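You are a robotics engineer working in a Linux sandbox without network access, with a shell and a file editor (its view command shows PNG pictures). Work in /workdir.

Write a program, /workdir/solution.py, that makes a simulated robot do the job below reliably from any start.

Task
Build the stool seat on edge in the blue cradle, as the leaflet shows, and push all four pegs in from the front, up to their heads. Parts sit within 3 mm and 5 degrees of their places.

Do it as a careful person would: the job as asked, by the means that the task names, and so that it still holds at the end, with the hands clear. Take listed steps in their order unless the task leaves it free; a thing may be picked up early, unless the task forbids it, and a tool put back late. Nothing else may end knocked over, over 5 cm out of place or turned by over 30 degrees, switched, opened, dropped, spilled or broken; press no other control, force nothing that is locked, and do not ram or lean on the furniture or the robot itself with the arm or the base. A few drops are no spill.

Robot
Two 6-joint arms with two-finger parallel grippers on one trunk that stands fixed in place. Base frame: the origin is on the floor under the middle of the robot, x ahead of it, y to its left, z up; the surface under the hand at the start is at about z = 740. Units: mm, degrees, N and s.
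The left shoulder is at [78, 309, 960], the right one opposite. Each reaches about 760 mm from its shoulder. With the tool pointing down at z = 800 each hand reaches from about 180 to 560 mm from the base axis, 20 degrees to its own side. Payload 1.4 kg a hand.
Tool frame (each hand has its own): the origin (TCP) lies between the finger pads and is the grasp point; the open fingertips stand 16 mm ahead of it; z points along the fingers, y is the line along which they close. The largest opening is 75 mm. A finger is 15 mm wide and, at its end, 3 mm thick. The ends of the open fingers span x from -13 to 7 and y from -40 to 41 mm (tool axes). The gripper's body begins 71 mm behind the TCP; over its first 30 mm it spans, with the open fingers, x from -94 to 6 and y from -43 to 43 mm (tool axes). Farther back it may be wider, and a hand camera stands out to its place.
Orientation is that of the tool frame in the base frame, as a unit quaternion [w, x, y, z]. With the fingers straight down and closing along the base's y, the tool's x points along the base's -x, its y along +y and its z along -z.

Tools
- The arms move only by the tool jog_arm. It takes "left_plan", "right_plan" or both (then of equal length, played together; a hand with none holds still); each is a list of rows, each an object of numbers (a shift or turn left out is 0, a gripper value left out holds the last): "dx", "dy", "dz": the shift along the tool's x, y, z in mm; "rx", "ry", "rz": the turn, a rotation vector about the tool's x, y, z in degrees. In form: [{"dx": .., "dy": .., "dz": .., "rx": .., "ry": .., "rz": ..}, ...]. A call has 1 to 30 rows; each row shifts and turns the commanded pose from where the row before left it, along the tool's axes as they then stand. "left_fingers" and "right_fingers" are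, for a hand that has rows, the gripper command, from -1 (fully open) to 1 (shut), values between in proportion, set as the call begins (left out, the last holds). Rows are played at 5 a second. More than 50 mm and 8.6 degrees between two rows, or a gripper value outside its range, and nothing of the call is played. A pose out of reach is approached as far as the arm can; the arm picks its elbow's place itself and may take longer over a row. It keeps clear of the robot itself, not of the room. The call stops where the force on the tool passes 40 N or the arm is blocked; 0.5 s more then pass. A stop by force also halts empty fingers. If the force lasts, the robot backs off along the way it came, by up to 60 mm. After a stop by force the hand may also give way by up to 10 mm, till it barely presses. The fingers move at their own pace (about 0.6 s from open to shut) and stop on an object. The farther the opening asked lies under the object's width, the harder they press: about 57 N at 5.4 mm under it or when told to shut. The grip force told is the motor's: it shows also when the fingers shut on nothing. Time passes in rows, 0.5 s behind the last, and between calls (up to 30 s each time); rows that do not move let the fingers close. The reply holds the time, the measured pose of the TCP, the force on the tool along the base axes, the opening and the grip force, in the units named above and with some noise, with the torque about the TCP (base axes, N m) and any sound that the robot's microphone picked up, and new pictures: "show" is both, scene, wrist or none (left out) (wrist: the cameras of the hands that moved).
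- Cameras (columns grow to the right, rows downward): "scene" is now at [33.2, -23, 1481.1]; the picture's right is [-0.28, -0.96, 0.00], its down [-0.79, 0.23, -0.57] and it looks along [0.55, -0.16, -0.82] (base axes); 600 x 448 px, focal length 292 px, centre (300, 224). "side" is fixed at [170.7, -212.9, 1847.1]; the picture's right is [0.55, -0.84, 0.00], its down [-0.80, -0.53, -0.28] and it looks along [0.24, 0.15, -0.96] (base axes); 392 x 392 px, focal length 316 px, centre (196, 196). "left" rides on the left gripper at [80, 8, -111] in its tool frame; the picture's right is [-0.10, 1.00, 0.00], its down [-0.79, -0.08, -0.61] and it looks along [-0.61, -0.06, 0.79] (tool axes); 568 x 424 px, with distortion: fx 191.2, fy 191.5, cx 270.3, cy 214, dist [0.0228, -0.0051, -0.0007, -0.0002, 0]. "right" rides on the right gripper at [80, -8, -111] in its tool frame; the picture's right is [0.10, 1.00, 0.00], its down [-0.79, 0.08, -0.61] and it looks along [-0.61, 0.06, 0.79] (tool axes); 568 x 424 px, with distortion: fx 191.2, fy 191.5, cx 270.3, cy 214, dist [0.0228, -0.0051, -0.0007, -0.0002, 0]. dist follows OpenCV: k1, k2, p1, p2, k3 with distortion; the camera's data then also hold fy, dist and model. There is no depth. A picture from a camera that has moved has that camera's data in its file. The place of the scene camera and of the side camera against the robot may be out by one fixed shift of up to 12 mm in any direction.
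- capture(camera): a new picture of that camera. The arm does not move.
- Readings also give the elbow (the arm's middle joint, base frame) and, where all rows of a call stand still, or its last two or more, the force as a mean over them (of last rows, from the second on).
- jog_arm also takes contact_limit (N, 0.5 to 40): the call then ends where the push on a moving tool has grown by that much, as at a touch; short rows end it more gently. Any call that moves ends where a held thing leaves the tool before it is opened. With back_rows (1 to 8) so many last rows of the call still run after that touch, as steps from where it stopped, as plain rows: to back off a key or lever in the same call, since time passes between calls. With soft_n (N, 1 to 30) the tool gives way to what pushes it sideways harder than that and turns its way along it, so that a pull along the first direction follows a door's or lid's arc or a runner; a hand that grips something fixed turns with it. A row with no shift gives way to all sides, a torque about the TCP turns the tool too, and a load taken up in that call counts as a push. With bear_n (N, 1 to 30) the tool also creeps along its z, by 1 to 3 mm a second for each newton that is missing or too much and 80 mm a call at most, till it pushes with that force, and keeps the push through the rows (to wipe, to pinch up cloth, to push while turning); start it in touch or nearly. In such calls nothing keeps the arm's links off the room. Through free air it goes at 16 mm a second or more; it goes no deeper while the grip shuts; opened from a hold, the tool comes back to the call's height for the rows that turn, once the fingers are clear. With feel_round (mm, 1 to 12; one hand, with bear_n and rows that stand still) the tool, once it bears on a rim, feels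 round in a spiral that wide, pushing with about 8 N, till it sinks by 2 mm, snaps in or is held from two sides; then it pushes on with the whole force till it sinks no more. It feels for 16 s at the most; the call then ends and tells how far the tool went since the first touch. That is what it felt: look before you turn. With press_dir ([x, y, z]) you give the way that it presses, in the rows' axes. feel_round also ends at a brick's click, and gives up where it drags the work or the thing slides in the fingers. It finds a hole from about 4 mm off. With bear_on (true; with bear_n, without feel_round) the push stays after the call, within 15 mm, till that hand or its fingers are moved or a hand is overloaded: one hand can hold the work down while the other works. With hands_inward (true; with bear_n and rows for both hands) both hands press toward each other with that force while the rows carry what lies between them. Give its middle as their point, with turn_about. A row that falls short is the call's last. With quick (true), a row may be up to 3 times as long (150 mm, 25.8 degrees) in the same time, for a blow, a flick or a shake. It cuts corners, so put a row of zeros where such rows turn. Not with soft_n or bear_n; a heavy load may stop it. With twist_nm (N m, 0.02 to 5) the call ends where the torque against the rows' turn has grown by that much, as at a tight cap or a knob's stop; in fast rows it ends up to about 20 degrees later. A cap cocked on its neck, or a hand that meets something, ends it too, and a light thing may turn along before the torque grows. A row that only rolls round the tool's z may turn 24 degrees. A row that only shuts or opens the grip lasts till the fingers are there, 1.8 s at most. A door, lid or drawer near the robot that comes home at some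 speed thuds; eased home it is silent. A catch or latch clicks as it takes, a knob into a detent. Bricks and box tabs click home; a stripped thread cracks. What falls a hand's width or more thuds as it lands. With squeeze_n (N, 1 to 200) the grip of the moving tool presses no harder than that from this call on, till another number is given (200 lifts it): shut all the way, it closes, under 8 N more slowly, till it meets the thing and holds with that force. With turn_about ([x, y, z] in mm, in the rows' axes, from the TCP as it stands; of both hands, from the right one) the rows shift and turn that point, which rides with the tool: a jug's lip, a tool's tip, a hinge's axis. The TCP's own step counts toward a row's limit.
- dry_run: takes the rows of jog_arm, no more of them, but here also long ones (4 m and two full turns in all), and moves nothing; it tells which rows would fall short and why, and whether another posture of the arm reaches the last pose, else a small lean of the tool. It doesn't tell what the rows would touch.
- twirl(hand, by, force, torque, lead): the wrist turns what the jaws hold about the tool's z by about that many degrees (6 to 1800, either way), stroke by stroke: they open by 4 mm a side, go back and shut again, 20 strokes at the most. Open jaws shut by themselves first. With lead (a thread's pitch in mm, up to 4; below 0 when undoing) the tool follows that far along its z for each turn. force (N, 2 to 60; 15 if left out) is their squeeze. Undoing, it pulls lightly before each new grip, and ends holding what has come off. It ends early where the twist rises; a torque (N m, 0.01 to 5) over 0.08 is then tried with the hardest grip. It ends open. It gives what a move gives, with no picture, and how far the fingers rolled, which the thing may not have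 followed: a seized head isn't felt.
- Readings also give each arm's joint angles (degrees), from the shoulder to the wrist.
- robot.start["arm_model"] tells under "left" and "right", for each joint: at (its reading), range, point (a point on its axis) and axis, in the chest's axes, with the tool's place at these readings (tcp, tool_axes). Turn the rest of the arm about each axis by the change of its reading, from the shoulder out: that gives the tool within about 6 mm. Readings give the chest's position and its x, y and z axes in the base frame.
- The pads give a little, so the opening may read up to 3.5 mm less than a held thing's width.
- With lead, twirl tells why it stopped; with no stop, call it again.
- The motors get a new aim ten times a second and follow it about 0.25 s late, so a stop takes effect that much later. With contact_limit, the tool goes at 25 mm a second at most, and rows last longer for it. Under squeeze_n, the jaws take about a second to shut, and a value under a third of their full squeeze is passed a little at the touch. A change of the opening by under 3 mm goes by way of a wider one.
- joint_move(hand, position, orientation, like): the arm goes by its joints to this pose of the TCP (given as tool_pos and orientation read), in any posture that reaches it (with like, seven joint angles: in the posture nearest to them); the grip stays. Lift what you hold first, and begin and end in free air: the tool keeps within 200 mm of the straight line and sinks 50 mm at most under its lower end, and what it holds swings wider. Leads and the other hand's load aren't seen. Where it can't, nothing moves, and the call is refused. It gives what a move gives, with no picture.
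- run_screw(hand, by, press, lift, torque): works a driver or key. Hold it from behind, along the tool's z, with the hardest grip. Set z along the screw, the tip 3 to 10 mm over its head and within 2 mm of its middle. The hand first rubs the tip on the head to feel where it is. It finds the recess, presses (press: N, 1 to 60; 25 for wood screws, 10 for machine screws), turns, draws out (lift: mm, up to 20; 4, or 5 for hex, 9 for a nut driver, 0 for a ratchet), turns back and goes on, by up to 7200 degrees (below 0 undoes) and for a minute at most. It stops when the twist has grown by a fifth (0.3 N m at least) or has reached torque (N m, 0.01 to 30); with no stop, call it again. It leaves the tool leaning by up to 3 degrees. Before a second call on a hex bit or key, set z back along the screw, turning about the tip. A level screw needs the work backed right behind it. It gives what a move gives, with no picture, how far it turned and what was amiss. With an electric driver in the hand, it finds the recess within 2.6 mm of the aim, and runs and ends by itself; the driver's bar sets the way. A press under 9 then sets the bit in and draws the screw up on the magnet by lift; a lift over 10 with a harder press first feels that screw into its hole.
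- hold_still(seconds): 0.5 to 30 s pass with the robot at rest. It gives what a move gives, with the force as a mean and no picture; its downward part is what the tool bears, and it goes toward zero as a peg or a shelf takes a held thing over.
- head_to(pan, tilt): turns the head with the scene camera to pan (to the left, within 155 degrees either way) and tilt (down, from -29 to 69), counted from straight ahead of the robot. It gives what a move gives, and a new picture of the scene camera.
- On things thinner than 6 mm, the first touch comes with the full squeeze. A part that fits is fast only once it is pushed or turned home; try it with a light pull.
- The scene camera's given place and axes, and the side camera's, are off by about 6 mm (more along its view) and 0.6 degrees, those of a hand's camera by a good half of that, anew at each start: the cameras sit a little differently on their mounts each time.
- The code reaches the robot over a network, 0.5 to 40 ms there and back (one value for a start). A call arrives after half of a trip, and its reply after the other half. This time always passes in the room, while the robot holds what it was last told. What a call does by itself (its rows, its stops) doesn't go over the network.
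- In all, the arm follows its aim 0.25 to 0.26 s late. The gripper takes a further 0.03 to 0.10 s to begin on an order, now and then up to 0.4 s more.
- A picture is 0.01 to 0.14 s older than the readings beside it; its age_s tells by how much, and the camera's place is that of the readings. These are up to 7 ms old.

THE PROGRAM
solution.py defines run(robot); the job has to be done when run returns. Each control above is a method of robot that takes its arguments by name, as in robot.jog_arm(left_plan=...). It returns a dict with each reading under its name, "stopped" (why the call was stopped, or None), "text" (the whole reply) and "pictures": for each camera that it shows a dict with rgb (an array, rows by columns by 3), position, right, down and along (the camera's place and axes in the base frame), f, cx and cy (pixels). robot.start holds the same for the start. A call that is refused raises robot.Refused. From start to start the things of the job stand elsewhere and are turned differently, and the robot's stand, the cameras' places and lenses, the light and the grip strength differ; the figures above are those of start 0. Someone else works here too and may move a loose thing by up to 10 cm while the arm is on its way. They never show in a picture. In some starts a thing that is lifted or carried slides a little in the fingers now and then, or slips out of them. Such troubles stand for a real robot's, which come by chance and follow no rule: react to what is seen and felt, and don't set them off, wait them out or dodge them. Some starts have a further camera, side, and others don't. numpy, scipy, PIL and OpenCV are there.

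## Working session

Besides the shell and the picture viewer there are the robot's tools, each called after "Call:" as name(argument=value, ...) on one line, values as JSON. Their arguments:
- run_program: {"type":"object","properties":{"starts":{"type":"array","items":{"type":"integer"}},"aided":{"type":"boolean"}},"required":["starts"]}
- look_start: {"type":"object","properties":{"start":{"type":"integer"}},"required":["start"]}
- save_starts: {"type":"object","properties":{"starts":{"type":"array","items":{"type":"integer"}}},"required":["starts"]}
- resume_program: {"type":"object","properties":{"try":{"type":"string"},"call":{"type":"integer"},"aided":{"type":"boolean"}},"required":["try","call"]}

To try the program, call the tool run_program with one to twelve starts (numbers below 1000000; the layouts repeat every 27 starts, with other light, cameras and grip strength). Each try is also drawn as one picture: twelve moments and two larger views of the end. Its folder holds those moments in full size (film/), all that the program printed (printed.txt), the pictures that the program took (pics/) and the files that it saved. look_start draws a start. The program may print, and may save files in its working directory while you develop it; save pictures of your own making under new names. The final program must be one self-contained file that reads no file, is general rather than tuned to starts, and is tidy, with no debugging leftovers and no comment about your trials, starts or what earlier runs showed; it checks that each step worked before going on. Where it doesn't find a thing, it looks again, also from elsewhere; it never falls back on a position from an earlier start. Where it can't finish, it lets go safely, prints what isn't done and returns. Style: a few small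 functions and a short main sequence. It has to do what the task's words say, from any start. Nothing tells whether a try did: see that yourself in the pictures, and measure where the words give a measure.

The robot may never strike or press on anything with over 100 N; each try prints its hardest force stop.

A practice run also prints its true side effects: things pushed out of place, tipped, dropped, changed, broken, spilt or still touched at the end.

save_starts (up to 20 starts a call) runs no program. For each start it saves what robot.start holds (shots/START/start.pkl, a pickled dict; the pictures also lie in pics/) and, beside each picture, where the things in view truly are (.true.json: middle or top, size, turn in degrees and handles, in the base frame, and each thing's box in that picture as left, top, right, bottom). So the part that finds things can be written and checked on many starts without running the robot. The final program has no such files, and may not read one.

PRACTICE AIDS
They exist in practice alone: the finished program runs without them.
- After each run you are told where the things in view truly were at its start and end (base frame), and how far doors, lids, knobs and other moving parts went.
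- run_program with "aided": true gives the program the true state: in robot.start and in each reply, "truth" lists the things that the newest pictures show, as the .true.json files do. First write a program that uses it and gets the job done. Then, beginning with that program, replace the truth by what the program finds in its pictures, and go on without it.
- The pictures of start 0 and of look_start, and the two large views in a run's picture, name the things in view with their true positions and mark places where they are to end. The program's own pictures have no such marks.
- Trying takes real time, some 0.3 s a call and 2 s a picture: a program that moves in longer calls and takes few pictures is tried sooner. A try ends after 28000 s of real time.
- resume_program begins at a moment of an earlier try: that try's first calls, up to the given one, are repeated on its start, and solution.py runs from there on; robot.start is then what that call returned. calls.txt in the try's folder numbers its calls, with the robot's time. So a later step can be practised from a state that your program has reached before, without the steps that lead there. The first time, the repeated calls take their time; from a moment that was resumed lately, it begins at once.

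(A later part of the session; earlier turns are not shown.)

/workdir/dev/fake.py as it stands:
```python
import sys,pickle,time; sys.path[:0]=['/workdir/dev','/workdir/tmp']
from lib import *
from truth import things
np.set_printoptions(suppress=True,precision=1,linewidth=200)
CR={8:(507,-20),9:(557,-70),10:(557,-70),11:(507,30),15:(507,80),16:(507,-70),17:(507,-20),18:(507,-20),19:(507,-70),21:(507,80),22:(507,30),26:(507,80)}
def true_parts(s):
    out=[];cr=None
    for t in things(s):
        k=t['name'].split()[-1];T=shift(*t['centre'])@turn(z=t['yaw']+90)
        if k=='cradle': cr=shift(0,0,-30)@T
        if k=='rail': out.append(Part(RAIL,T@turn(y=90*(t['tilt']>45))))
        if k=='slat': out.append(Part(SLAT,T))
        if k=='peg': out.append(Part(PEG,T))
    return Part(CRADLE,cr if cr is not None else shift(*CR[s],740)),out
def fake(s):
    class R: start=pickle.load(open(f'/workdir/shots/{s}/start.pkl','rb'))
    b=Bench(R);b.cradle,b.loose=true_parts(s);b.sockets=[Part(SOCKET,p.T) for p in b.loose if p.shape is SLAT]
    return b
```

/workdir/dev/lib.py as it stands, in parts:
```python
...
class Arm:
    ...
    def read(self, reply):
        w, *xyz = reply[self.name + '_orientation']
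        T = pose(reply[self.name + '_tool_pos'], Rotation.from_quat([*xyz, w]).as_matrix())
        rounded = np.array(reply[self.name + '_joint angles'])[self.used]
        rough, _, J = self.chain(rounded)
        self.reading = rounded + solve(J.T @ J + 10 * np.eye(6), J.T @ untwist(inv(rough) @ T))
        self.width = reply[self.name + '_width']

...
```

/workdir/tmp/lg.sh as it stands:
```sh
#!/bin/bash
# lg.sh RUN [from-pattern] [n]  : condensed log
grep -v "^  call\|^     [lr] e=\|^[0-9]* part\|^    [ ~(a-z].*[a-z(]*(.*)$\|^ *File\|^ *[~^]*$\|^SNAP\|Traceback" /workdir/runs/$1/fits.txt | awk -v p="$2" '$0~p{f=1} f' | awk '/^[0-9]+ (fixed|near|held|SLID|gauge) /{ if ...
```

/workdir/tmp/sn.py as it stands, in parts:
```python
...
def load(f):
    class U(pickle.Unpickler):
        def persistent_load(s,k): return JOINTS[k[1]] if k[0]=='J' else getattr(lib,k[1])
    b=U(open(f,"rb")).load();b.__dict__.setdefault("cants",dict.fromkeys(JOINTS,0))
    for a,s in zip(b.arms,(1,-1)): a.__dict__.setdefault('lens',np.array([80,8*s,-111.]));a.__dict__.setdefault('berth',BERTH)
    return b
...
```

```bash
cd /workdir; bash tmp/lg.sh 061_start109 "part is not where" 40 300; grep -n "^     [lr] e=" runs/061_start109/fits.txt | sed -n '95,125p' | cut -c1-200
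```

```text
 |<run_path>.Setback: the part is not where it was |## top rail None |cradle [np.float64(0.66), np.float64(0.29), np.float64(0.28), np.float64(0.75), np.float64(0.75)]76 f0.64/735
77 f0.64/956 |pick 3.2 right [ 477.2 -342.09 766.95] [ 0. 0. 4.2 -98.86 98.86 44.01]
78 f0.68/110 |sight True 0.57 [ 472.46 -342.53 768.97] [0.96 0.16 0.79 0.29 0.16 0.07]
79 f0.68/101 |sight True 0.49 [ 469.96 -343.35 769.32] [0.75 0.16 0.36 0.37 0.13 0.04]
80 f0.24/81 |sight True 0.28 [ 469.84 -342.62 769.05] [0.74 0.45 0.15 0.12 0.06 0.23] |miss [ 0.5 -1.2 -0.9 -0.4 -0.4 -0.1]
81 f0.32/96 h0.48/92 |picked [-0.1 0. 0.5 0. 0.6 -0. ] |effort 1.6 False
82 f0.68/468 n0.68/467 h0.77/323 | l [-11.7 -3.3 38.9 1.2 0.8 -1.3] [40.8 13.8] sway [-0.2 0. -0.1 0.1]
83 f0.66/467 n0.69/464 S0.81/252 | l [-4.2 -3.1 32.3 0.2 0.1 0.9] [32.6 5.5] sway [ 1. -0. -0.1 0.3] |<run_path>.Setback: the right hand does not reach far enough |## top rail None |effort 4.2 8.3
84 f0.61/319 n0.61/319 h0.64/224 | l [ 4.5 4.6 36.3 -1.2 -1.4 0.5] [38.2 5.5] sway [0. 0. 0. 0.1]
85 f0.67/321 n0.70/321 h0.80/253 | l [-9.5 -7.8 42.6 0.3 1.7 0.1] [43.1 10.2] sway [ 0.4 -0. 0.2 -0.1]
86 f0.58/324 n0.62/323 h0.76/236 | l [-2.1 -0.3 43.9 0.1 -1.1 0.6] [44.1 2.7] sway [ 0.6 -0.2 0. -0.1]
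87 f0.61/325 n0.70/324 h0.77/241 | l [-0.2 -0.3 31.5 0.7 0.1 -0.9] [32.6 1.5] sway [ 1.5 0.1 -0.2 0.2] |<run_path>.Setback: the right hand does not reach far enough |## top rail None |effort 4.8 7.1
88 f0.73/535 n0.74/535 h0.72/346 | l [-5.9 7.4 52.4 1.4 -2.5 0.8] [54.5 7.9] sway [0.2 0.1 0. 0.3] |<run_path>.Setback: the right hand does not reach far enough |## top rail None |effort 5.2 7.0
89 f0.65/283 n0.67/285 h0.64/219 | l [14.4 17.2 39.7 2.3 -3.3 -0.2] [43.2 17.9] sway [-0. -0.1 -0. 0.1] |<run_path>.Setback: the right hand does not reach far enough |## top rail None |effort inf 6.5
90 f0.66/660 h0.77/152
91 f0.68/365 |sight True 0.17 [ 412.08 -29.74 1042.55] [2.2 3.24 2.12 1.14 1.24 1.33]
92 f0.69/343 |sight True 0.17 [ 414.26 -29.05 1040.46] [1.63 0.29 1.79 0.3 1.08 0.21] |miss [ 3.1 0.3 -2.6 -0.6 0.6 -0.8]
93 f0.67/373 |sight True 0.2 [ 414.66 -28.84 1039.17] [1.43 0.64 1.55 0.3 0.93 0.32] |miss [ 0.3 -0.7 -1.7 0.5 -0.1 0.3]
94 f0.67/459 h0.65/70 |taken [-0.8 -0.2 1.2 -0.8 -0.2 -0.5] |effort 0 False
95 f0.71/446 n0.72/446 h0.83/281 | r [-1.2 5.9 48.1 1. -0.8 0.8] [49.5 6.2] sway [ 0.2 -0. 0.1 0.3]
96 f0.69/442 n0.71/442 h0.84/248 | r [ 0.5 -0.6 29.4 0.6 0.1 -0.4] [30.2 1.1] sway [0.3 0.1 0.1 0.2]
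97 f0.54/400 n0.68/400 h0.86/234 | r [-0. 0.5 19.3 -0.1 0.4 0.5] [19.5 0.9] sway [-0.5 0.4 0. -0.1] | push 19.5 0 aside 0.9 [0. 0. 0.] slat[ 9 69 144]0 rail[ 9 -3 258]180
98 f0.71/333 n0.72/333 h0.85/244 | r [-0.4 0.5 6. 0.1 0.1 0.6] [6.1 1.3] sway [-0.2 0.1 0.1 -0. ] | push 6.1 0 aside 1.3 [0. 0. 0.] slat[ 10 69 144]0 rail[ 10 -3 245]179
99 f0.71/297 n0.79/298 g0.90/252 | gauge right -0.5 sd 0.08 [-0.1 0.3 -0.8 -0.2 -0.5 0.8] slat[ 10 69 144]0 rail[ 10 -3 239]180 |## left peg of the top rail None |cradle [np.float64(0.74), np.float64(0.34), np.float64(0.3), np.float64(0.74), np.float64(0.74)]
100 f0.69/785
101 f0.63/435
102 f0.66/914
103 f0.74/615 |pick 1.0 right [ 533.84 -254.52 756.19] [-20.5 0. 12. 0. 135. 0. ]
104 f0.37/569 f0.64/434 |!! n insert | if not sight(bench, arm, part, wary=back > 50 and part.shape is not PEG): |<run_path>.Setback: the cradle has been moved

718:     l e=[ 0.17 -0.7   0.61 -0.24  0.13 -0.03] side=[-1 -1 -1  1 -1 -1] run=[ 95.9  14.9  33.5 136.2  41.1  35.1] -> [-1.2 -1.4  0.5]
721:     r e=[ 0.25  0.39  1.06 -5.45  0.02 -0.03] side=[ 1  1 -1  1 -1 -1] run=[62.  47.7 73.1  1.5 41.6 27.2] -> [15.9  9.7 -1.5]
723:     l e=[-0.35  0.22 -0.63 -0.62 -0.62 -0.37] side=[ 1  1 -1 -1  1  1] run=[101.2  13.7   2.5 138.9  63.7  37.9] -> [ 2.9 -1.7  4.3]
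747:     r e=[-0.58 -0.07 -1.85  3.44  1.04 -0.59] side=[-1 -1  1  1  1  1] run=[62.1 48.1 71.6  7.7 41.2 27.8] -> [-9.7 -0.   9.8]
753:     l e=[-0.19 -0.06  0.61  0.3   0.15 -0.02] side=[-1 -1  1  1 -1 -1] run=[100.9   8.2   6.5 139.8  63.   37.6] -> [-3.8 -1.3 -1.9]
756:     r e=[ 0.04 -0.93  0.12  2.99  0.7  -0.04] side=[ 1  1  1 -1  1  1] run=[ 64.6  16.1  34.7  84.    1.9 138. ] -> [-5.4 -4.4 -5.5]
762:     l e=[ 0.17  0.01 -0.25 -0.24  0.28 -0.25] side=[ 1 -1  1 -1 -1  1] run=[ 70.4  19.2  29.2  69.8  17.1 140.1] -> [ 0.5 -1.   2.4]
768:     l e=[-0.04 -0.1  -0.03  0.38  0.13  0.14] side=[ 1  1 -1 -1  1  1] run=[ 2.5 10.2  2.4  7.9  1.2  0.8] -> [ 0.   0.8 -0.4]
775:     l e=[-0.09 -0.29  0.47 -0.49  0.08 -0.14] side=[ 1  1 -1 -1  1  1] run=[0.9 3.9 1.4 2.6 0.9 0.8] -> [-0.2  1.2  0. ]
785:     r e=[ 0.32 -0.84 -0.41  1.35 -0.12 -0.25] side=[-1 -1  1  1 -1 -1] run=[ 1.9 11.5  2.3  9.4  1.6  1.1] -> [-4.4  0.8  3.7]
791:     r e=[-0.02  0.17 -2.    1.54  0.14 -0.76] side=[-1  1 -1  1  1 -1] run=[ 62.4  24.   36.2  66.3  11.1 136. ] -> [ 0.5 -1.8  7.9]
795:     l e=[-0.2  -0.11 -0.15  0.34  0.35 -0.09] side=[-1  1 -1  1 -1 -1] run=[ 16.2  43.6  68.2  59.2  40.  168.3] -> [0.7 2.5 0.7]
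799:     r e=[ 0.15 -1.1   0.12  0.64  0.06 -0.45] side=[-1 -1 -1 -1  1 -1] run=[  2.9   0.3   5.5 127.7  44.2   1.5] -> [-1.7 -1.4  5. ]
806:     l e=[ 0.02  0.68 -0.06  0.09  0.29  0.11] side=[-1 -1  1 -1 -1 -1] run=[0.8 1.2 6.1 5.  1.3 0.8] -> [ 0.6  0.2 -6.1]
813:     l e=[-0.1   0.44 -0.27  0.27 -0.08 -0.42] side=[-1 -1  1 -1 -1 -1] run=[0.8 1.7 9.1 7.6 0.8 0.8] -> [ 0.8  0.5 -2.4]
821:     l e=[-0.01  0.39  0.28 -0.29 -0.08  0.26] side=[-1  1  1 -1 -1 -1] run=[0.  0.3 1.  0.9 0.  1. ] -> [-0.1 -0.2 -4.4]
831:     l e=[ 0.03 -0.36  0.12 -0.47  0.03  0.05] side=[ 0  1 -1  1  0  0] run=[ 0.   2.5 15.7 13.3  0.   0.1] -> [ 0.7 -0.4  2.9]
840:     l e=[-0.13 -0.07  0.83 -0.49 -0.24  0.07] side=[-1 -1  1  1  1  1] run=[55.8 38.  49.2 12.7 56.2 29.1] -> [-1.  -1.  -3.2]
842:     r e=[-0.24  0.02 -0.84  0.87 -0.05 -0.62] side=[-1  1 -1  1 -1 -1] run=[ 98.2  10.4  40.2 125.1  42.5  32. ] -> [-1.1 -0.9  3.6]
847:     l e=[-0.19  0.02 -0.23 -0.13  0.06 -0.06] side=[ 1  1  1 -1  1  1] run=[58.3  4.4 10.3 32.3 12.3 38.9] -> [1.9 0.7 1.2]
851:     l e=[ 0.08  0.07  0.43 -0.24 -0.53 -0.18] side=[-1 -1 -1  1 -1 -1] run=[58.1  3.8 11.8 33.6 12.1 39.2] -> [ 0.7 -1.7 -2.2]
853:     r e=[-0.38 -0.21 -0.39 -0.16 -0.07 -0.24] side=[ 1  1 -1 -1  1  1] run=[30.2 10.5  0.3 16.7  1.1 67.9] -> [ 2.2 -2.6  3. ]
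857:     r e=[ 0.05 -0.15  0.09  0.55 -0.12  0.03] side=[-1 -1  1  1 -1 -1] run=[29.6 10.   2.  16.   1.7 66.5] -> [-1.8  2.2  0.5]
859:     l e=[ 0.4   0.11 -0.72  0.49  0.44  0.31] side=[ 1  1 -1 -1  1  1] run=[65.4 14.3  9.  22.4  7.3 62. ] -> [ 0.2 -2.   2.6]
863:     l e=[ 0.04  0.02  0.35 -0.17 -0.12  0.02] side=[-1 -1  1  1 -1 -1] run=[65.9 14.2  9.  22.2  7.3 62.4] -> [-0.2 -0.8 -1.5]
865:     r e=[-0.18  0.34 -1.03  0.36  0.03 -0.12] side=[ 1  1 -1 -1 -1  1] run=[48.6 13.5  6.8 18.6  0.9 22.6] -> [ 3.2 -0.8  2.6]
871:     r e=[-0.1  -0.32 -0.03  0.25 -0.17 -0.2 ] side=[-1  1  1 -1  1  1] run=[ 2.   5.7 29.7 63.6 14.3 21.5] -> [-0.  -0.5  2. ]
896:     r e=[-0.02 -0.2  -0.03  0.24 -0.21  0.  ] side=[-1 -1 -1  1 -1 -1] run=[46.6 18.8 22.4 81.8 13.3 44.1] -> [-0.5  1.1  1. ]
```

View /workdir/runs/061_start165/film.png

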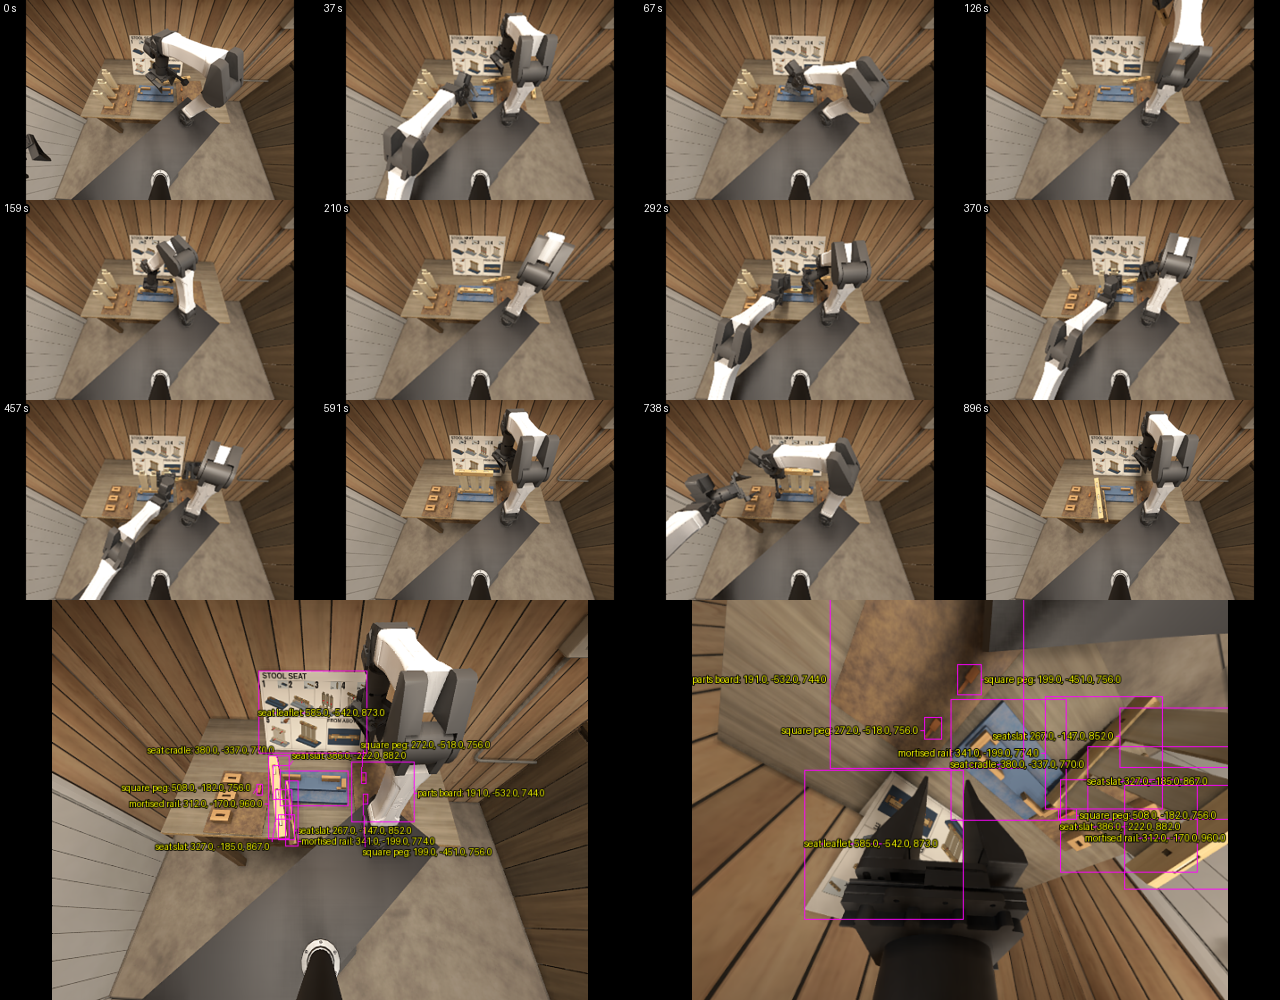

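```bash
cd /workdir; bash tmp/lg.sh 061_start165 "gauge right -0.7|gauge left -0.7" 70 260; grep -n "^  call" runs/061_start165/fits.txt | awk '$3>=255' | grep -v "\[\] w=[0-9.]*,[0-9.]* $" | head -20
```

```text
 | gauge left -0.7 sd 0.08 [-0.1 -0.4 -0.7 0.1 -0.5 0.1] slat[ -1 77 144]0 rail[ -1 4 239]0 |## left peg of the top rail None |pick 1.0 right [ 455.4 -117.17 756.97] [-20.5 0. 12. 0. 135. 0. ]86 f0.52/914 |sight False 0.0 [ 455.4 -117.17 756.97] [5.62 5.08 3.6
87 f0.70/651
88 f0.74/135
89 f0.72/516
90 f0.79/923 |pick 1.0 right [ 435.61 -115.49 756.64] [-20.5 0. 12. 0. 135. 0. ]
91 f0.56/897 |sight True 0.64 [ 433.62 -122.63 755.25] [2.35 2.26 2.56 0.76 0.78 0.57]
92 f0.60/901 |sight True 0.4 [ 433.47 -122.32 755.52] [1.9 1.73 1.26 0.68 0.67 0.51]
93 f0.58/750 |sight True 0.03 [ 431. -119.97 758.13] [1.7 1.51 0.56 0.68 0.67 0.56] |miss [ 0.3 -0.1 3.4 -0.1 -0.5 -0.3]
94 f0.60/757 |sight True 0.06 [ 430.08 -119.19 758.08] [1.7 1.51 0.56 0.69 0.68 0.59] |miss [ 0.8 -1.1 1.3 0.2 -0.4 -0.4]
95 f0.60/954 h0.85/24 |picked [-0.1 0. -2.5 0.6 0.3 0.2] |effort 0.1 False
96 f0.65/198 n0.60/531
97 f0.84/152 n0.77/327
96 h0.90/24 | r [-43.5 0.9 3.4 0.8 0.7 -1.9] [43.5 3.1] sway [ 0.6 -0.7 -0.8 -0.1]
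97 h0.72/21 | l [-44.9 0.5 3.2 0.7 0.6 -2.3] [45. 3.] sway [ 2.4 -0.3 1.3 0.7]
98 f0.67/104 n0.52/511
99 f0.83/152 n0.75/326
98 h0.85/24 | r [-29.2 -2.6 -0.9 0.2 0.9 1.1] [29.2 2.1] sway [ 0.2 1. -1. -0.8]
99 h0.69/21 | l [-29.4 -2.5 -1.6 0.2 0.7 1.1] [29.4 2.1] sway [ 2.9 -0.7 1.2 0.8]
100 f0.67/98 n0.65/540
101 f0.80/152 n0.73/326
100 h0.85/24 | r [-32.9 1.2 -0.5 -0.3 -0.3 -0.7] [32.9 0.9] sway [ 2.5 -0.8 -1.1 -0.1]
101 h0.70/17 | l [-31.9 1.3 1. -0.2 -0.6 -0.5] [31.9 1.3] sway [ 2.3 0.1 -0.2 0.5]
102 f0.58/79 n0.68/590
103 f0.85/152 n0.76/336
102 h0.86/25 | r [-22.8 0.7 -3.1 -0. -1.4 -0.2] [22.8 2.5] sway [ 8. -0.9 -0.4 1.7]
103 h0.72/15 | l [-22.8 0.3 -1.6 -0. -1.4 -0.3] [22.8 1.1] sway [8.1 0.2 0.4 2.2] | push 22.8 1 aside 1.1 [0. 0. 0.] peg[-30 78 237]89 rail[ 4 4 239]2
104 f0.62/73 n0.68/617
105 f0.76/151 n0.78/331
104 h0.89/25 | r [-23.5 -0.3 -4.4 0. -2.2 0.2] [23.6 3.5] sway [15.8 -0.8 0.1 4.1]
105 S0.81/16 | l [-21.7 -0.2 -3.6 0. -2.8 0. ] [21.7 2.6] sway [16.4 -0.5 2. 4.7] | push 21.7 2 aside 2.6 [0. 0. 0.] peg[-22 79 237]88 rail[ 12 5 239]4
106 f0.67/125 n0.59/577
107 f0.83/151 n0.78/341
106 h0.88/24 | r [-19. -1.8 1.2 0.2 5.1 0.6] [19.1 1.5] sway [ 3.9 -0.3 -1. 0.1]
107 h0.75/18 | l [-19.4 -2. 1.6 0.1 4.8 0.4] [19.5 1.8] sway [ 5.1 -1.2 1.2 1.4]
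108 f0.68/73 n0.72/599
109 f0.84/151 n0.74/342
108 h0.90/24 | r [-22.1 1.1 -1.9 -0.4 -1.8 -0.6] [22.1 1.2] sway [10. -1.2 -0.2 2.2]
109 h0.80/16 | l [-22. 0.8 -0.5 -0.3 -2.1 -0.7] [22. 0.6] sway [9.3 0.1 0.9 2.8] | push 22.0 1 aside 0.6 [0. 0. 0.] peg[-28 79 238]90 rail[ 5 5 239]2
110 f0.67/70 n0.69/626
111 f0.78/152 n0.74/332
110 h0.90/24 | r [-22.9 1. -2.2 0.1 -2.5 0.6] [22.9 1.3] sway [18.8 -0.8 0. 4.9]
111 h0.70/13 | l [-22.1 1. -0.1 0.2 -2.9 0.5] [22.1 1.2] sway [16.2 1.3 0.9 4.9] | push 22.1 2 aside 1.2 [0. 0. 0.] peg[-21 79 239]88 rail[ 13 6 239]4
112 f0.68/108 n0.74/594
113 f0.84/151 n0.75/346
112 h0.88/24 | r [-20.9 -0.5 0.7 -0.2 3. -0.1] [20.9 0.5] sway [ 9.2 -0.9 -0.9 2.2]
113 h0.71/15 | l [-20.4 -0.6 1.8 -0.3 2.9 -0.3] [20.5 0.7] sway [ 8. -0.3 0.9 2.4]
114 f0.70/86 n0.75/597
115 f0.79/151 n0.73/341
114 h0.91/25 | r [-22.8 1.9 -3.3 -0.2 -0.8 0.1] [22.8 3. ] sway [14.7 -1. -0.3 3.5]
115 h0.69/15 | l [-22. 2. -1.5 -0.1 -1.1 0. ] [22. 2.] sway [13. 0.9 0.7 3.7] | push 22.0 1 aside 2.0 [0. 1.6 0. ] peg[-25 80 238]88 rail[ 9 5 239]3
116 f0.70/116 n0.75/601
117 f0.85/151 n0.73/339
116 h0.90/25 | r [-22.7 0.4 -0.6 -0.3 2.7 -0.1] [22.8 1.6] sway [ 6.5 -1.3 -0.5 1.3]
117 h0.76/16 | l [-22.5 0.2 1. -0.3 2.6 -0.2] [22.5 0.1] sway [ 5.2 -0. 0.4 1.5]
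118 f0.73/74 n0.70/619
119 f0.76/151 n0.73/343
118 h0.89/25 | r [-22.1 0.3 -3.5 0.3 -2.1 -0.3] [22.1 2.7] sway [13.3 -1.2 0.3 3.6]
119 S0.65/15 | l [-21.7 0.2 -0.8 0.4 -2.3 -0.5] [21.7 0. ] sway [11.9 0.8 0.5 3.4] | push 21.7 1 aside 0.0 [ 0. -1.6 0. ] peg[-26 79 237]89 rail[ 8 5 239]3
120 f0.72/87 n0.70/601
121 f0.80/151 n0.71/335
120 h0.85/25 | r [-23.2 -0.7 -5.1 0. -1.3 1. ] [23.2 4.5] sway [19.5 -1.2 0.3 5.2]
121 h0.69/18 | l [-24.3 -1.3 -3.5 0.1 -1.3 0.7] [24.3 3. ] sway [16.2 0.7 1. 4.8] | push 24.3 2 aside 3.0 [ 0. -1.6 0. ] peg[-22 77 236]87 rail[ 12 5 239]4
122 f0.69/107 n0.72/617
123 f0.85/151 n0.74/348
122 h0.90/25 | r [-24.2 0.4 -0.5 -0.3 1.8 -0.1] [24.2 1.3] sway [13.2 -1.3 0. 3.4]
123 S0.76/14 | l [-22. 0.7 1.6 -0.3 2.1 -0.1] [22. 0.7] sway [10.5 0.2 0.5 3.1]
124 f0.73/74 n0.70/619
125 f0.85/151 n0.76/341
124 h0.87/26 | r [-21.4 -0.3 -1.4 0.2 -1.8 -0.4] [21.4 0.7] sway [18.5 -1.1 -0. 5.2]
125 h0.77/17 | l [-21.3 -0.4 -0.7 0.2 -1.8 -0.5] [21.3 0.6] sway [17.3 -0.9 2. 5. ] | push 21.3 1 aside 0.6 [0. 0. 1.6] peg[-21 78 240]88 rail[ 12 5 239]4

1062:  call 307 jog_arm t=832.0  ['right hand out of reach, approached as far as the arm can'] w=74.9,12.8 
1105:  call 309 jog_arm t=834.1  ['right hand out of reach, approached as far as the arm can'] w=74.9,12.8 
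```

```bash
cd /workdir; bash tmp/lg.sh 061_start165 "push 21.3 1" 70 330; sed -n '1040,1110p' runs/061_start165/fits.txt | cut -c1-260 | grep -v "File\|~~\|\^\^"
```

```text
 | push 21.3 1 aside 0.6 [0. 0. 1.6] peg[-21 78 240]88 rail[ 12 5 239]4126 f0.72/113 n0.70/592
127 f0.75/151 n0.70/345
126 h0.90/25 | r [-17.6 -1.6 1.7 -0.6 4. 0.7] [17.7 1.3] sway [ 6. -1.1 -0.2 1.3]
127 h0.74/14 | l [-16.7 -1.4 3.2 -0.6 3.8 0.7] [16.8 1.7] sway [ 4.4 -0.1 0.5 1.3]
128 f0.78/73 n0.71/613
129 f0.79/151 n0.75/344
128 h0.88/25 | r [-18. -0.9 -0.5 0.2 -1.7 -0.8] [18. 1.2] sway [ 9.6 -0.9 -0.1 2.5]
129 h0.68/13 | l [-17.4 -1. 1.4 0.2 -2. -0.9] [17.4 2.2] sway [7.5 0.6 0.4 2.1] | push 17.4 0 aside 2.2 [ 0. 0. -1.6] peg[-26 77 239]90 rail[ 3 6 239]1
130 f0.77/54 n0.74/637
131 f0.82/151 n0.77/339
130 h0.88/25 | r [-18. -1.1 -1. 0.2 -3.4 -0.3] [18.1 1.2] sway [19.6 -0.8 0.4 5.2]
131 h0.72/16 | l [-17.5 -0.9 -0.5 0.2 -3.3 -0.4] [17.6 1.1] sway [18.1 -0.4 2. 5.3] | push 17.6 1 aside 1.1 [ 0. 0. -1.6] peg[-16 77 240]89 rail[ 13 6 239]4 |<run_path>.Setback: the part did not go in |## left peg of the top rail None |effort 0.1 False
132 f0.73/179 n0.56/651
133 f0.84/71 n0.28/324
132 h0.91/27 | r [-16.2 -1.5 2.6 -1.4 9.2 0.2] [16.4 1.4] sway [-31.1 -0.8 -1.9 -9.2] | l [-16.2 -1.5 2.6 -1.4 9.2 0.2] [16.4 1.4] sway None
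134 f0.73/95 n0.28/520
135 f0.78/71 n0.25/332 | if observe(bench, joint, arm, eyes)[1] < 2 + attempt / 2: |<run_path>.Setback: the work is not to be seen in its place |## left peg of the top rail None |effort 0.1 False
136 f0.75/170 n0.64/634
137 f0.81/193 n0.31/409
136 h0.90/27 | r [-16.4 -0.9 3.9 -0.8 8.2 -0.1] [16.6 1. ] sway [-28.4 -0.6 -0.9 -8.3] | l [-16.4 -0.9 3.9 -0.8 8.2 -0.1] [16.6 1. ] sway None |t: 832.0 |left_tool_pos: [418.9, -130.4, 1033.6] |left_orientation: [0.677, 0.694, 0.119, -0.216] |left_ft_force: [-1.0, 1.2, 3.1] |left_torque: [0.11, 0.18, 0.09] |left_width: 74.9 |lef
138 f0.74/136 n0.77/623
139 f0.83/155 n0.78/292
138 h0.88/27 | r [-17.3 -0.7 2.9 -1.4 6.1 -0.5] [17.4 0.9] sway [-26.8 -1.9 -0.2 -7.7]
139 h0.69/21 | l [-17.6 -0.7 2.8 -1.4 6.4 -0.4] [17.7 0.9] sway [-27.5 -0. -0.4 -8. ]
140 f0.68/84 n0.28/528
141 f0.81/154 n0.28/309 | if observe(bench, joint, arm, eyes)[1] < 2 + attempt / 2: |<run_path>.Setback: the work is not to be seen in its place |lay 20.42425020160305 [-118.44 74.07 8. 0. 0. 11.38]
142 f0.39/739 f0.45/618 S0.66/29

  call 299 jog_arm t=807.9  [] w=74.9,12.8 
  call 300 jog_arm t=810.6  [] w=74.9,12.8 
     r e=[-0.49  0.49  0.55  0.15 -1.09 -0.29] side=[ 1  1 -1  1  1  1] run=[ 7.2  1.7  2.2 10.1  1.4 12. ] -> [-3.1 -2.5 -6.8]
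## left peg of the top rail None
SNAP call 300
effort 0.1 False
  call 301 jog_arm t=816.8  [] w=74.9,12.8 
     l e=[-0.06  0.51 -0.13  0.13 -0.21  0.14] side=[-1 -1  1  1  1  1] run=[72.3 18.3  2.9 91.8 48.2  4.4] -> [ 0.4 -0.2 -1.7]
  call 302 jog_arm t=818.8  [] w=74.9,12.8 
     r e=[0.14 0.2  0.07 0.25 0.76 0.31] side=[-1 -1 -1 -1 -1 -1] run=[14.3  0.7  5.6  6.6 10.6 17.8] -> [-0.5 -1.5 -0.6]
  call 303 jog_arm t=826.5  [] w=74.9,12.8 
  call 304 jog_arm t=828.4  [] w=74.9,12.8 
     l e=[-0.   -0.16  0.03  0.4  -0.13 -0.64] side=[ 1  1  1 -1 -1 -1] run=[ 75.9  26.7  12.5 126.9  59.7  28.7] -> [-0.4  0.2  0.4]
  call 305 jog_arm t=829.2  [] w=74.9,12.8 
136 fixed q0.75 w170 [-0.4  1.1  0.5 -0.2 -0.1 -0. ]
136 near q0.64 w634 [ 27.8   0.4 -13.7  -0.   -8.3   0.4]
  call 306 jog_arm t=830.3  [] w=74.9,12.8 
137 fixed q0.81 w193 [ 0.4 -2.3 -1.   0.   0.2 -0.5]
137 near q0.31 w409 [-3.1 -5.6 -3.3 -0.7 -0.3  1. ]
136 held q0.90 w27 [ 0.1  0.  -0.1 -0.  -0.1 -0.2]
     r [-16.4  -0.9   3.9  -0.8   8.2  -0.1] [16.6  1. ] sway [-28.4  -0.6  -0.9  -8.3]
     l [-16.4  -0.9   3.9  -0.8   8.2  -0.1] [16.6  1. ] sway None
  call 307 jog_arm t=832.0  ['right hand out of reach, approached as far as the arm can'] w=74.9,12.8 
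t: 832.0
left_tool_pos: [418.9, -130.4, 1033.6]
left_orientation: [0.677, 0.694, 0.119, -0.216]
left_ft_force: [-1.0, 1.2, 3.1]
left_torque: [0.11, 0.18, 0.09]
left_width: 74.9
left_gripper_force: 0.2
left_joint angles: [37.2, 28.8, 0.0, 108.8, -48.8, 29.2, -61.6]
left_elbow: [176.1, 210.6, 1192.0]
right_tool_pos: [360.8, -211.8, 975.4]
right_orientation: [0.389, 0.317, 0.847, -0.176]
right_ft_force: [4.5, 1.6, 1.3]
right_torque: [0.16, 0.03, 0.06]
right_width: 12.8
right_gripper_force: 50.1
right_joint angles: [34.9, -0.7, 0.0, 112.9, 55.6, 139.5, 70.2]
right_elbow: [76.4, -291.9, 1222.0]
right hand out of reach, approached as far as the arm can: row 3 (row 3: the arm would meet the other arm; short by 14.0 mm and 3.0 degrees)
right joints allow a turn about the tool's z of: [40.0, 0.0]
chest position: [-0.1, -0.1, 960.0]
chest axes: [[1.0, 0.0, 0.0], [0.0, 1.0, 0.0], [0.0, 0.0, 1.0]]
head pan, tilt: [-42.6, 60.3]
stops so far: 1 [ 33.2   -2.11 115.55  50.24 141.29  67.92] [ 34.89  -0.69 112.85  55.55 139.5   70.21]
!!  else insert)(bench, joint)
    line_up(bench, joint, arm, eyes)
    arm.settle(short_of(bench, joint, arm, joint.depth + 7), bench.way(joint))
    self.follow([*start[:-1], run_up[0], *run_up, *onward], free=not beyond)
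    self.play(aims + aims[-1:])
    raise Setback(f"the {self.name} arm stopped: {reply['stopped'] or 'out of reach'}")
<run_path>.Setback: the right arm stopped: out of reach

  call 308 jog_arm t=833.4  [] w=74.9,12.8 
  call 309 jog_arm t=834.1  ['right hand out of reach, approached as far as the arm can'] w=74.9,12.8 
t: 834.1
left_tool_pos: [418.6, -130.6, 1033.2]
left_orientation: [0.677, 0.694, 0.12, -0.216]
left_ft_force: [0.5, 1.6, 3.8]
left_torque: [0.1, 0.2, 0.09]
```

```bash
cd /workdir; export OMP_NUM_THREADS=1 OPENBLAS_NUM_THREADS=1; cat tmp/sn.py; python3 - <<'E'
import pickle,numpy as np
np.set_printoptions(suppress=True,precision=1,linewidth=200)
for r in ('061_start109','061_start114'):
    f=open(f'runs/{r}/joints.pkl','rb');L=[]
    while True:
        try:L.append(pickle.load(f))
        except EOFError:break
    print(r,len(L))
    for i,x in enumerate(L):
        if x['arm']=='right' and x['load'] and x['T'][2,3]>980 and x['T'][0,3]>450 and i<130: print(i,x['q'],x['e'],x['T'][:3,3],x['T'][:3,2])
E
bash tmp/lg.sh 061_start114 "## top rail" 26 300; python3 -c "
import pickle;s=pickle.load(open('shots/0/start.pkl','rb'));print(s['arm_model']['right']['range'])"
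```

```text
import sys;sys.path[:0]=['/workdir/dev','/workdir/tmp']
import lib
from fake import *
import pickle
lib.log=lambda *a:None
def load(f):
    class U(pickle.Unpickler):
        def persistent_load(s,k): return JOINTS[k[1]] if k[0]=='J' else getattr(lib,k[1])
    b=U(open(f,"rb")).load();b.__dict__.setdefault("cants",dict.fromkeys(JOINTS,0))
    for a,s in zip(b.arms,(1,-1)): a.__dict__.setdefault('lens',np.array([80,8*s,-111.]));a.__dict__.setdefault('berth',BERTH)
    return b
def why(room,T,w):
    a=room.arm;goal=shift(*-a.errors[BASE])@T@inv(twist(a.errors[TOOL]))
    wrist,rest=(apply(P,(-44,0,-170))-a.pivots[0] for P in (goal,a.rest))
    swing=np.degrees(np.arctan2(wrist[1],wrist[0])-np.arctan2(rest[1],rest[0]))
    q,miss=a.invert(goal,np.r_[a.zero[0]+swing*a.axes[0,2],20,80,20,90,0])
    B=a.balls(q,w,False,True);gs=[room.gap(x[None]) for x in B];n=np.argmin(gs)
    return f'{q.round().astype(int)} m{miss:.0f} lw{a.leeway(q):.0f} c{gs[n]:.0f} {n-len(B)} {B[n,:3].round().astype(int)}'
061_start109 122
78 [ 22.7  41.9  45.3  69.2  47.3 -57. ] [-0.1 -0.1  0.5  0.1  0.4  0.1] [ 496.   -19.1 1031.1] [ 0.   0.7 -0.7]
80 [ 23.   48.7  33.9  75.3  48.1 -59. ] [ 0.1 -0.1  1.1 -0.5 -0.2  0.1] [ 506.2  -14.5 1024.3] [-0.   0.7 -0.7]
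81 [ 23.1  53.5  24.   76.7  47.7 -59.4] [-0.  -1.2  5.  -7.6 -0.4 -0.4] [ 523.1   -6.2 1032.9] [ 0.   0.8 -0.7]
84 [ 23.5  50.4  28.3  78.8  48.9 -58.3] [ 0.   1.5 -0.8 -1.   0.3  0.1] [ 504.3  -12.6 1033.6] [-0.   0.7 -0.7]
86 [ 22.7  46.9  34.5  76.1  47.3 -57.9] [-0.  -0.4 -0.1 -0.1  0.1  0. ] [ 500.8  -17.7 1037.2] [-0.   0.7 -0.7]
87 [ 23.4  48.7  31.5  75.3  48.6 -57.8] [ 0.  -0.1 -1.3  1.1  0.1 -0.5] [ 509.1  -10.6 1037.1] [ 0.   0.7 -0.7]
88 [ 23.3  49.6  32.5  74.2  48.6 -56.7] [ 0.1 -0.4  1.6 -0.9  0.2  0.4] [ 511.   -10.1 1024.5] [ 0.   0.7 -0.7]
91 [ 23.8  49.9  26.1  77.8  48.9 -57.7] [ 0.1 -1.3  1.7 -4.   0.4  0.1] [ 509.2   -7.9 1051.1] [ 0.   0.7 -0.7]
95 [ 23.9  52.8  22.8  77.8  48.8 -57.8] [ 0.2  0.4  1.1 -5.5  0.  -0. ] [ 516.7   -2.5 1043. ] [ 0.   0.7 -0.7]
061_start114 217
72 [ 22.7  43.9  40.   73.6  47.1 -57.5] [ 0.2  0.2 -0.1  0.3  0.4  0.5] [ 514.5   -6.8 1030.6] [-0.   0.7 -0.7]
74 [ 22.1  47.1  37.9  72.3  46.7 -57.6] [-0.1 -0.2  0.4 -0.   0.1 -0.3] [ 528.3   -5.4 1015.5] [ 0.   0.7 -0.7]
75 [ 22.4  47.7  37.8  72.1  47.1 -57. ] [-0.1 -0.4  2.1 -1.6  0.1  0.2] [ 528.7   -3.8 1011.3] [ 0.   0.7 -0.7]
76 [ 22.4  43.7  45.5  66.8  46.7 -57.2] [-0.  -0.6 -0.5 -0.1 -0.2 -0.3] [ 525.9   -3.5 1010.5] [ 0.   0.7 -0.7]
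77 [ 22.5  49.9  33.3  75.1  46.6 -57.1] [ 0.2 -0.2  1.2 -0.9 -0.1  0.4] [ 528.1   -1.7 1012.6] [-0.   0.7 -0.7]
78 [ 22.4  45.7  41.6  70.1  47.4 -58. ] [-0.  -0.2 -1.5  0.8  0.2 -0.2] [ 526.7   -5.1 1010.2] [ 0.   0.7 -0.7]
79 [ 22.5  47.2  38.9  71.5  47.4 -57.9] [-0.1  0.  -1.5  0.9 -0.  -0.3] [ 528.7   -3.9 1009.7] [ 0.   0.7 -0.7]
80 [ 22.5  52.8  23.4  81.1  47.4 -58. ] [-0.  -0.6  1.3 -1.  -0.  -0.1] [ 529.5   -3.3 1030.7] [ 0.   0.7 -0.7]
83 [ 23.1  48.1  31.8  78.1  47.9 -57.4] [ 0.2 -0.1  0.2 -0.1  0.4 -0.1] [ 518.2   -3.2 1031. ] [-0.   0.7 -0.7]
85 [ 22.7  49.4  33.5  75.4  47.9 -58.2] [ 0.   0.2  0.1  0.5 -0.  -0.1] [ 528.4   -3.8 1014.7] [-0.   0.7 -0.7]
86 [ 22.7  43.7  45.2  67.5  47.8 -58.6] [-0.  -0.7 -0.5 -0.  -0.1 -0.5] [ 525.4   -4.2 1010.3] [ 0.   0.7 -0.7]
87 [ 22.7  49.2  31.6  75.9  47.7 -59.3] [-0.  -0.4 -0.9 -0.2 -0.1 -0.4] [ 530.4   -2.2 1025.6] [ 0.   0.7 -0.7]
88 [ 23.   50.1  32.3  76.7  48.5 -57.8] [ 0.2  0.5 -0.   0.9  0.3  0.3] [ 525.6   -3.2 1011.5] [-0.   0.7 -0.7]
89 [ 23.1  52.4  27.3  79.9  49.5 -58.5] [ 0.   0.8 -0.7  1.   0.2 -0.3] [ 527.2   -4.  1013.3] [-0.   0.7 -0.7]
92 [ 23.2  54.4  20.   81.8  49.  -58.2] [-0.2  2.1 -3.2 -1.2  0.  -0.4] [ 533.2    0.5 1031.4] [ 0.   0.7 -0.7]
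124 [ 50.5  32.2  67.7  47.4 123.4  39.6] [ 0.1 -0.   0.1  0.2  0.3 -0.1] [455.7  66.3 992.9] [ 0.7 -0.  -0.7]
125 [ 49.   34.   65.4  46.4 122.4  37.6] [ 0.   0.1 -0.1  0.1 -0.1 -0. ] [471.1  66.3 992.2] [ 0.7  0.  -0.7]
126 [ 48.1  35.8  62.4  47.6 121.6  37. ] [-0.   0.2 -0.2  0.4 -0.2  0. ] [479.4  66.6 992. ] [ 0.7 -0.  -0.7]
127 [ 47.6  36.9  60.7  48.3 121.5  36.5] [-0.   0.  -0.1  0.7 -0.4 -0.2] [484.4  65.8 991.2] [ 0.7 -0.  -0.7]
 |## top rail None |pick 3.9 right [ 514.51 -293. 764.19] [ 0. 0. 4.2 -98.86 98.86 44.01]73 f0.72/774 |sight True 0.67 [ 515.08 -292.4 764.22] [0.91 0.25 0.81 0.3 0.19 0.07]
74 f0.74/631 |sight True 0.53 [ 514.97 -292.6 764.45] [0.74 0.22 0.38 0.4 0.09 0.05]
75 f0.67/477 |sight True 0.35 [ 514.48 -293.38 765.67] [0.71 0.24 0.16 0.13 0.05 0.07] |miss [-2.2 -1.6 1.7 0.2 -0.1 -0.4]
76 f0.66/462 |sight True 0.42 [ 514.77 -294. 765.81] [0.72 0.25 0.16 0.12 0.06 0.09] |miss [ 1.2 0.2 -0.6 -0.1 -0.2 0.1]
77 f0.69/586 h0.75/127 |picked [-1.5 -0.2 0.6 0.2 0.2 -0.1] |effort 2.5 False
78 f0.75/520 n0.76/520 h0.88/280 | l [-14. -3.5 50.9 -0.6 -0.1 0.3] [51.7 14.4] sway [ 0.3 0.1 -0. 0.2]
79 f0.76/521 n0.77/522 h0.83/209 | l [ 0.9 -2.2 34.4 0.3 -0.3 0.1] [34.8 2.1] sway [0.2 0.1 0. 0.1]
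80 f0.77/523 n0.78/522 S0.87/194 | l [ 1.4 -0.4 30. -0.3 0.1 -0.1] [30.4 1.5] sway [ 0.2 -0. 0.1 0.1]
81 f0.66/525 n0.78/510 h0.86/193 | l [-2.6 -0.1 30. 0.8 -1.8 -0.1] [31.2 2.2] sway [2.2 0.5 0.4 0.6] | push 31.2 1 aside 2.2 [0. 0. 0.] slat[ -9 58 144]0 rail[-11 -13 269]1
82 f0.77/525 n0.78/526 h0.85/224 | l [-1.1 1.6 30.7 0.5 0.9 -0.2] [31.5 1.7] sway [0.5 0.1 0. 0.1]
83 f0.76/516 n0.80/507 h0.86/189 | l [-1.1 -1.8 29.3 0.4 -1. 0.2] [30. 1.7] sway [0.8 0.1 0.1 0.2] | push 30.0 1 aside 1.7 [0. 0. 0.] slat[ -9 58 144]0 rail[-10 -15 268]1
84 f0.61/529 n0.78/503 h0.88/188 | l [-1.3 -1. 29.2 0.4 -1.2 -0.2] [29.8 1.2] sway [2.3 0.6 0.3 0.7] | push 29.8 2 aside 1.2 [0. 0. 0.] slat[ -9 58 144]0 rail[ -9 -14 268]0 |<run_path>.Setback: the right hand does not reach far enough |## top rail None |effort 3.8 None
85 f0.74/225 n0.74/225 h0.89/401 | l [-11.6 0. 49.4 -0.2 1.1 0. ] [49.7 11.9] sway [-0.1 0. -0. 0. ]
86 f0.73/228 n0.75/228 h0.80/319 | l [-0.1 -0.9 33. -0.2 0.5 -0. ] [33.3 1. ] sway [-0. 0.1 -0. 0. ]
87 f0.53/222 n0.76/217 h0.82/280 | l [-2.5 -1. 29.5 0.7 -1.5 -0.2] [30.5 2.5] sway [0.6 0.2 0.1 0.2] | push 30.5 1 aside 2.5 [0. 0. 0.] slat[ -9 58 144]0 rail[-12 -14 269]2
88 f0.78/234 n0.79/234 h0.84/300 | l [ 1.6 0.8 44.9 0.9 -1.8 1. ] [46.3 3.6] sway [ 0.1 0. -0. 0.1]
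89 f0.65/236 n0.75/239 h0.81/328 | l [-2.7 -0.1 29.7 0.4 1.2 -0.1] [30.3 3.2] sway [0.2 0.3 0.2 0.1]
90 f0.71/240 n0.74/240 h0.83/327 | l [-2.7 -2. 30.6 -0.6 0.8 0.1] [31.6 3.1] sway [-0. 0.1 0.2 0.1] |<run_path>.Setback: the right hand does not reach far enough |## top rail None |effort 5.0 7.1
91 f0.74/422 n0.74/413 S0.67/184 | l [ 1.8 3.7 38.4 0. -8. 1.4] [38.7 6.1] sway [-0.2 0. -0. -0.1] |<run_path>.Setback: the right hand does not reach far enough |## top rail None |effort inf 5.6
92 f0.71/898 h0.26/211
93 f0.74/466 |sight True 0.47 [ 413.83 -73.78 1048.89] [1.56 0.75 1.41 0.54 0.7 0.31]
94 f0.73/594 |sight True 0.72 [ 416.71 -73.64 1048.31] [1.04 0.93 1.47 0.37 0.71 0.43] |miss [-0.3 -2.1 -4.1 0.9 0.2 -1.4]
95 f0.73/612 |sight True 0.69 [ 417.11 -72.92 1048.07] [0.92 0.67 1.43 0.36 0.68 0.25] |miss [ 1. -0.1 0.7 0.4 -0.2 -0.1]
96 f0.69/679 h0.77/70 |taken [-0.3 -0. 0.8 -0.9 1.1 0.2] |effort 0 False
97 f0.76/327 n0.76/327 h0.84/230 | r [-9.4 6.2 39. 3.3 1.8 0.8] [44.2 11. ] sway [ 0. -0.1 0. 0.1]
98 f0.71/327 n0.73/328 h0.83/214 | r [ 3.9 -1.6 35.3 0.2 -0.7 0.1] [35.6 4.2] sway [-0. 0. 0.2 0.1]

[[-148.0, 173.0], [-88.0, 118.0], [0.0, 0.0], [2.0, 175.0], [-88.0, 88.0], [2.0, 178.0], [-118.0, 118.0]]
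```

```bash
cd /workdir; cat > tmp/ef.py <<'E'
import sys,glob,re
rows=[]
for b in sys.argv[1:]:
  for r in sorted(glob.glob(f'runs/{b}_*')):
    try: t=open(r+'/fits.txt').read()
    except: continue
    for seg in re.split(r'\n(?=## )',t)[1:]:
        head=seg.split('\n')[0]
        if not head.endswith('None'): continue
        ef=re.findall(r'\neffort (\S+) (\S+)',seg)
        if not ef: continue
        push=re.findall(r'\n  push (\S+) (\d) aside (\S+) (\[.*?\])',seg)
        sb=re.findall(r'Setback: (.*)',seg)
        looks=len(re.findall(r'\n     [lr] \[',seg))
        rows.append((head[3:-5],r[5:],float(ef[-1][0]),len(ef),len(push),looks,sb[-1][:40] if sb else '',' '.join(p[0] for p in push)))
import collections
for name in ('bottom rail','slat','top rail','peg of the top','peg of the bottom'):
    R=[x for x in rows if (x[0]==name if 'rail' in name else name in x[0])]
    print('==',name,len(R),'handovers',sum(x[3]>1 for x in R),'mean pushes',round(sum(x[4] for x in R)/len(R),1))
    for x in sorted(R,key=lambda x:-x[2]):
        if x[2]>1.5 or x[6] or x[4]>5: print('  ',*x[1:])
E
python3 tmp/ef.py 056 061 | cut -c1-200
```

```text
== bottom rail 25 handovers 0 mean pushes 5.2
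   061_start107 0.1 1 7 10  21.3 14.5 13.3 11.6 11.9 10.9 0.5
   056_start100 0.0 1 7 9  23.8 18.8 14.0 9.7 5.3 4.8 0.2
   056_start101 0.0 1 7 9  20.4 13.8 12.9 11.2 11.8 2.5 -0.2
   056_start117 0.0 1 6 8  22.4 17.6 12.0 7.5 6.4 1.0
   061_start114 0.0 1 9 13  24.7 7.9 6.8 23.1 19.0 13.9 8.9 2.0 -0.3
   061_start115 0.0 1 7 9  22.1 16.6 12.8 6.5 2.5 2.1 0.2
   061_start165 0.0 1 0 0 the right arm stopped: stopped in row 22 
   061_start165 0.0 1 8 10  21.0 13.9 12.2 11.7 10.4 8.8 6.3 0.6
   061_start192 0.0 1 6 8  20.7 15.3 13.7 13.1 11.7 0.1
== slat 72 handovers 0 mean pushes 2.6
   061_start192 3.1 1 5 14  28.2 25.2 18.3 14.3 13.1
   061_start165 3.0 1 3 12  27.8 27.6 0.4
   056_start138 2.3 1 2 8  26.6 3.9
   056_start111 2.2 1 2 12  26.8 1.7
   056_start99 0.0 1 3 10 the cradle has been moved 22.4 16.2 13.7
== top rail 33 handovers 17 mean pushes 2.3
   061_start116 inf 1 0 0 the cradle has been moved 
   061_start109 5.2 1 0 1 the right hand does not reach far enough 
   061_start114 5.0 1 0 1 the right hand does not reach far enough 
   061_start109 4.8 1 0 1 the right hand does not reach far enough 
   061_start109 4.2 1 0 4 the right hand does not reach far enough 
   061_start114 3.8 1 1 6 the right hand does not reach far enough 30.5
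   056_start100 2.6 1 3 5  24.4 14.4 10.6
   061_start114 2.5 1 3 7 the right hand does not reach far enough 31.2 30.0 29.8
   056_start98 2.3 1 4 9  31.1 30.8 19.0 10.3
   056_start111 1.9 1 6 13  30.1 30.8 30.7 23.0 16.3 9.6
   056_start138 1.9 1 2 4  22.6 13.8
   061_start165 1.9 1 2 5  22.1 13.9
   061_start109 1.6 1 0 2 the right hand does not reach far enough 
   056_start100 1.5 1 7 14 the part did not go in 30.8 31.2 29.4 29.5 31.1 30.9 31.6
== peg of the top 49 handovers 0 mean pushes 3.6
   061_start192 2.3 1 5 16  22.2 20.8 18.2 9.0 4.1
   056_start111 2.2 1 5 16  23.1 23.5 13.3 9.7 -0.7
   056_start138 2.1 1 4 14  21.9 20.7 12.2 6.2
   061_start165 0.1 1 10 36 the part did not go in 22.8 21.7 22.0 22.1 22.0 21.7 24.3 21.3 17.4 17.6
   061_start165 0.1 1 0 2 the work is not to be seen in its place 
   061_start165 0.1 1 0 2 the right arm stopped: out of reach 
   061_start165 0.1 1 0 2 the work is not to be seen in its place 
   056_start117 0.0 1 6 22  22.1 22.4 22.6 22.8 20.2 3.0
   056_start117 0.0 1 7 28  22.9 26.3 23.2 22.5 22.6 14.9 5.9
   056_start99 0.0 1 8 32 the part did not go in 22.5 22.0 22.1 22.6 22.2 22.3 22.7 22.7
   061_start106 0.0 1 6 20  20.6 20.4 21.1 21.0 22.2 5.4
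   061_start110 0.0 1 6 20  20.9 20.8 23.0 22.7 11.3 4.8
   061_start115 0.0 1 7 22  20.3 20.7 21.7 21.7 12.7 14.4 -0.0
   061_start192 0.0 1 6 22  23.2 23.0 21.7 20.7 13.5 2.9
== peg of the bottom 51 handovers 6 mean pushes 2.7
   056_start138 5.7 1 0 12 the part cannot be lined up 
   056_start138 5.7 1 0 12 the part cannot be lined up 
   056_start138 5.7 1 0 12 the part cannot be lined up 
   056_start138 5.4 1 0 12 the part cannot be lined up 
   056_start138 5.3 1 0 12 the part cannot be lined up 
   056_start138 4.9 2 0 12 the part cannot be lined up 
   056_start111 4.8 2 0 12 the part cannot be lined up 
   061_start192 4.8 2 2 8  16.0 0.2
   056_start111 4.6 1 2 24 the cradle has been moved 24.4 24.5
   056_start111 4.5 1 4 16  21.8 15.8 9.8 7.3
   056_start100 0.0 1 7 22  23.2 23.1 23.3 23.0 17.4 8.3 3.6
   056_start99 0.0 1 6 20  22.6 23.3 23.2 20.6 13.1 5.0
   061_start110 0.0 1 8 28  23.9 22.0 21.5 23.9 24.4 16.4 9.0 5.4
```

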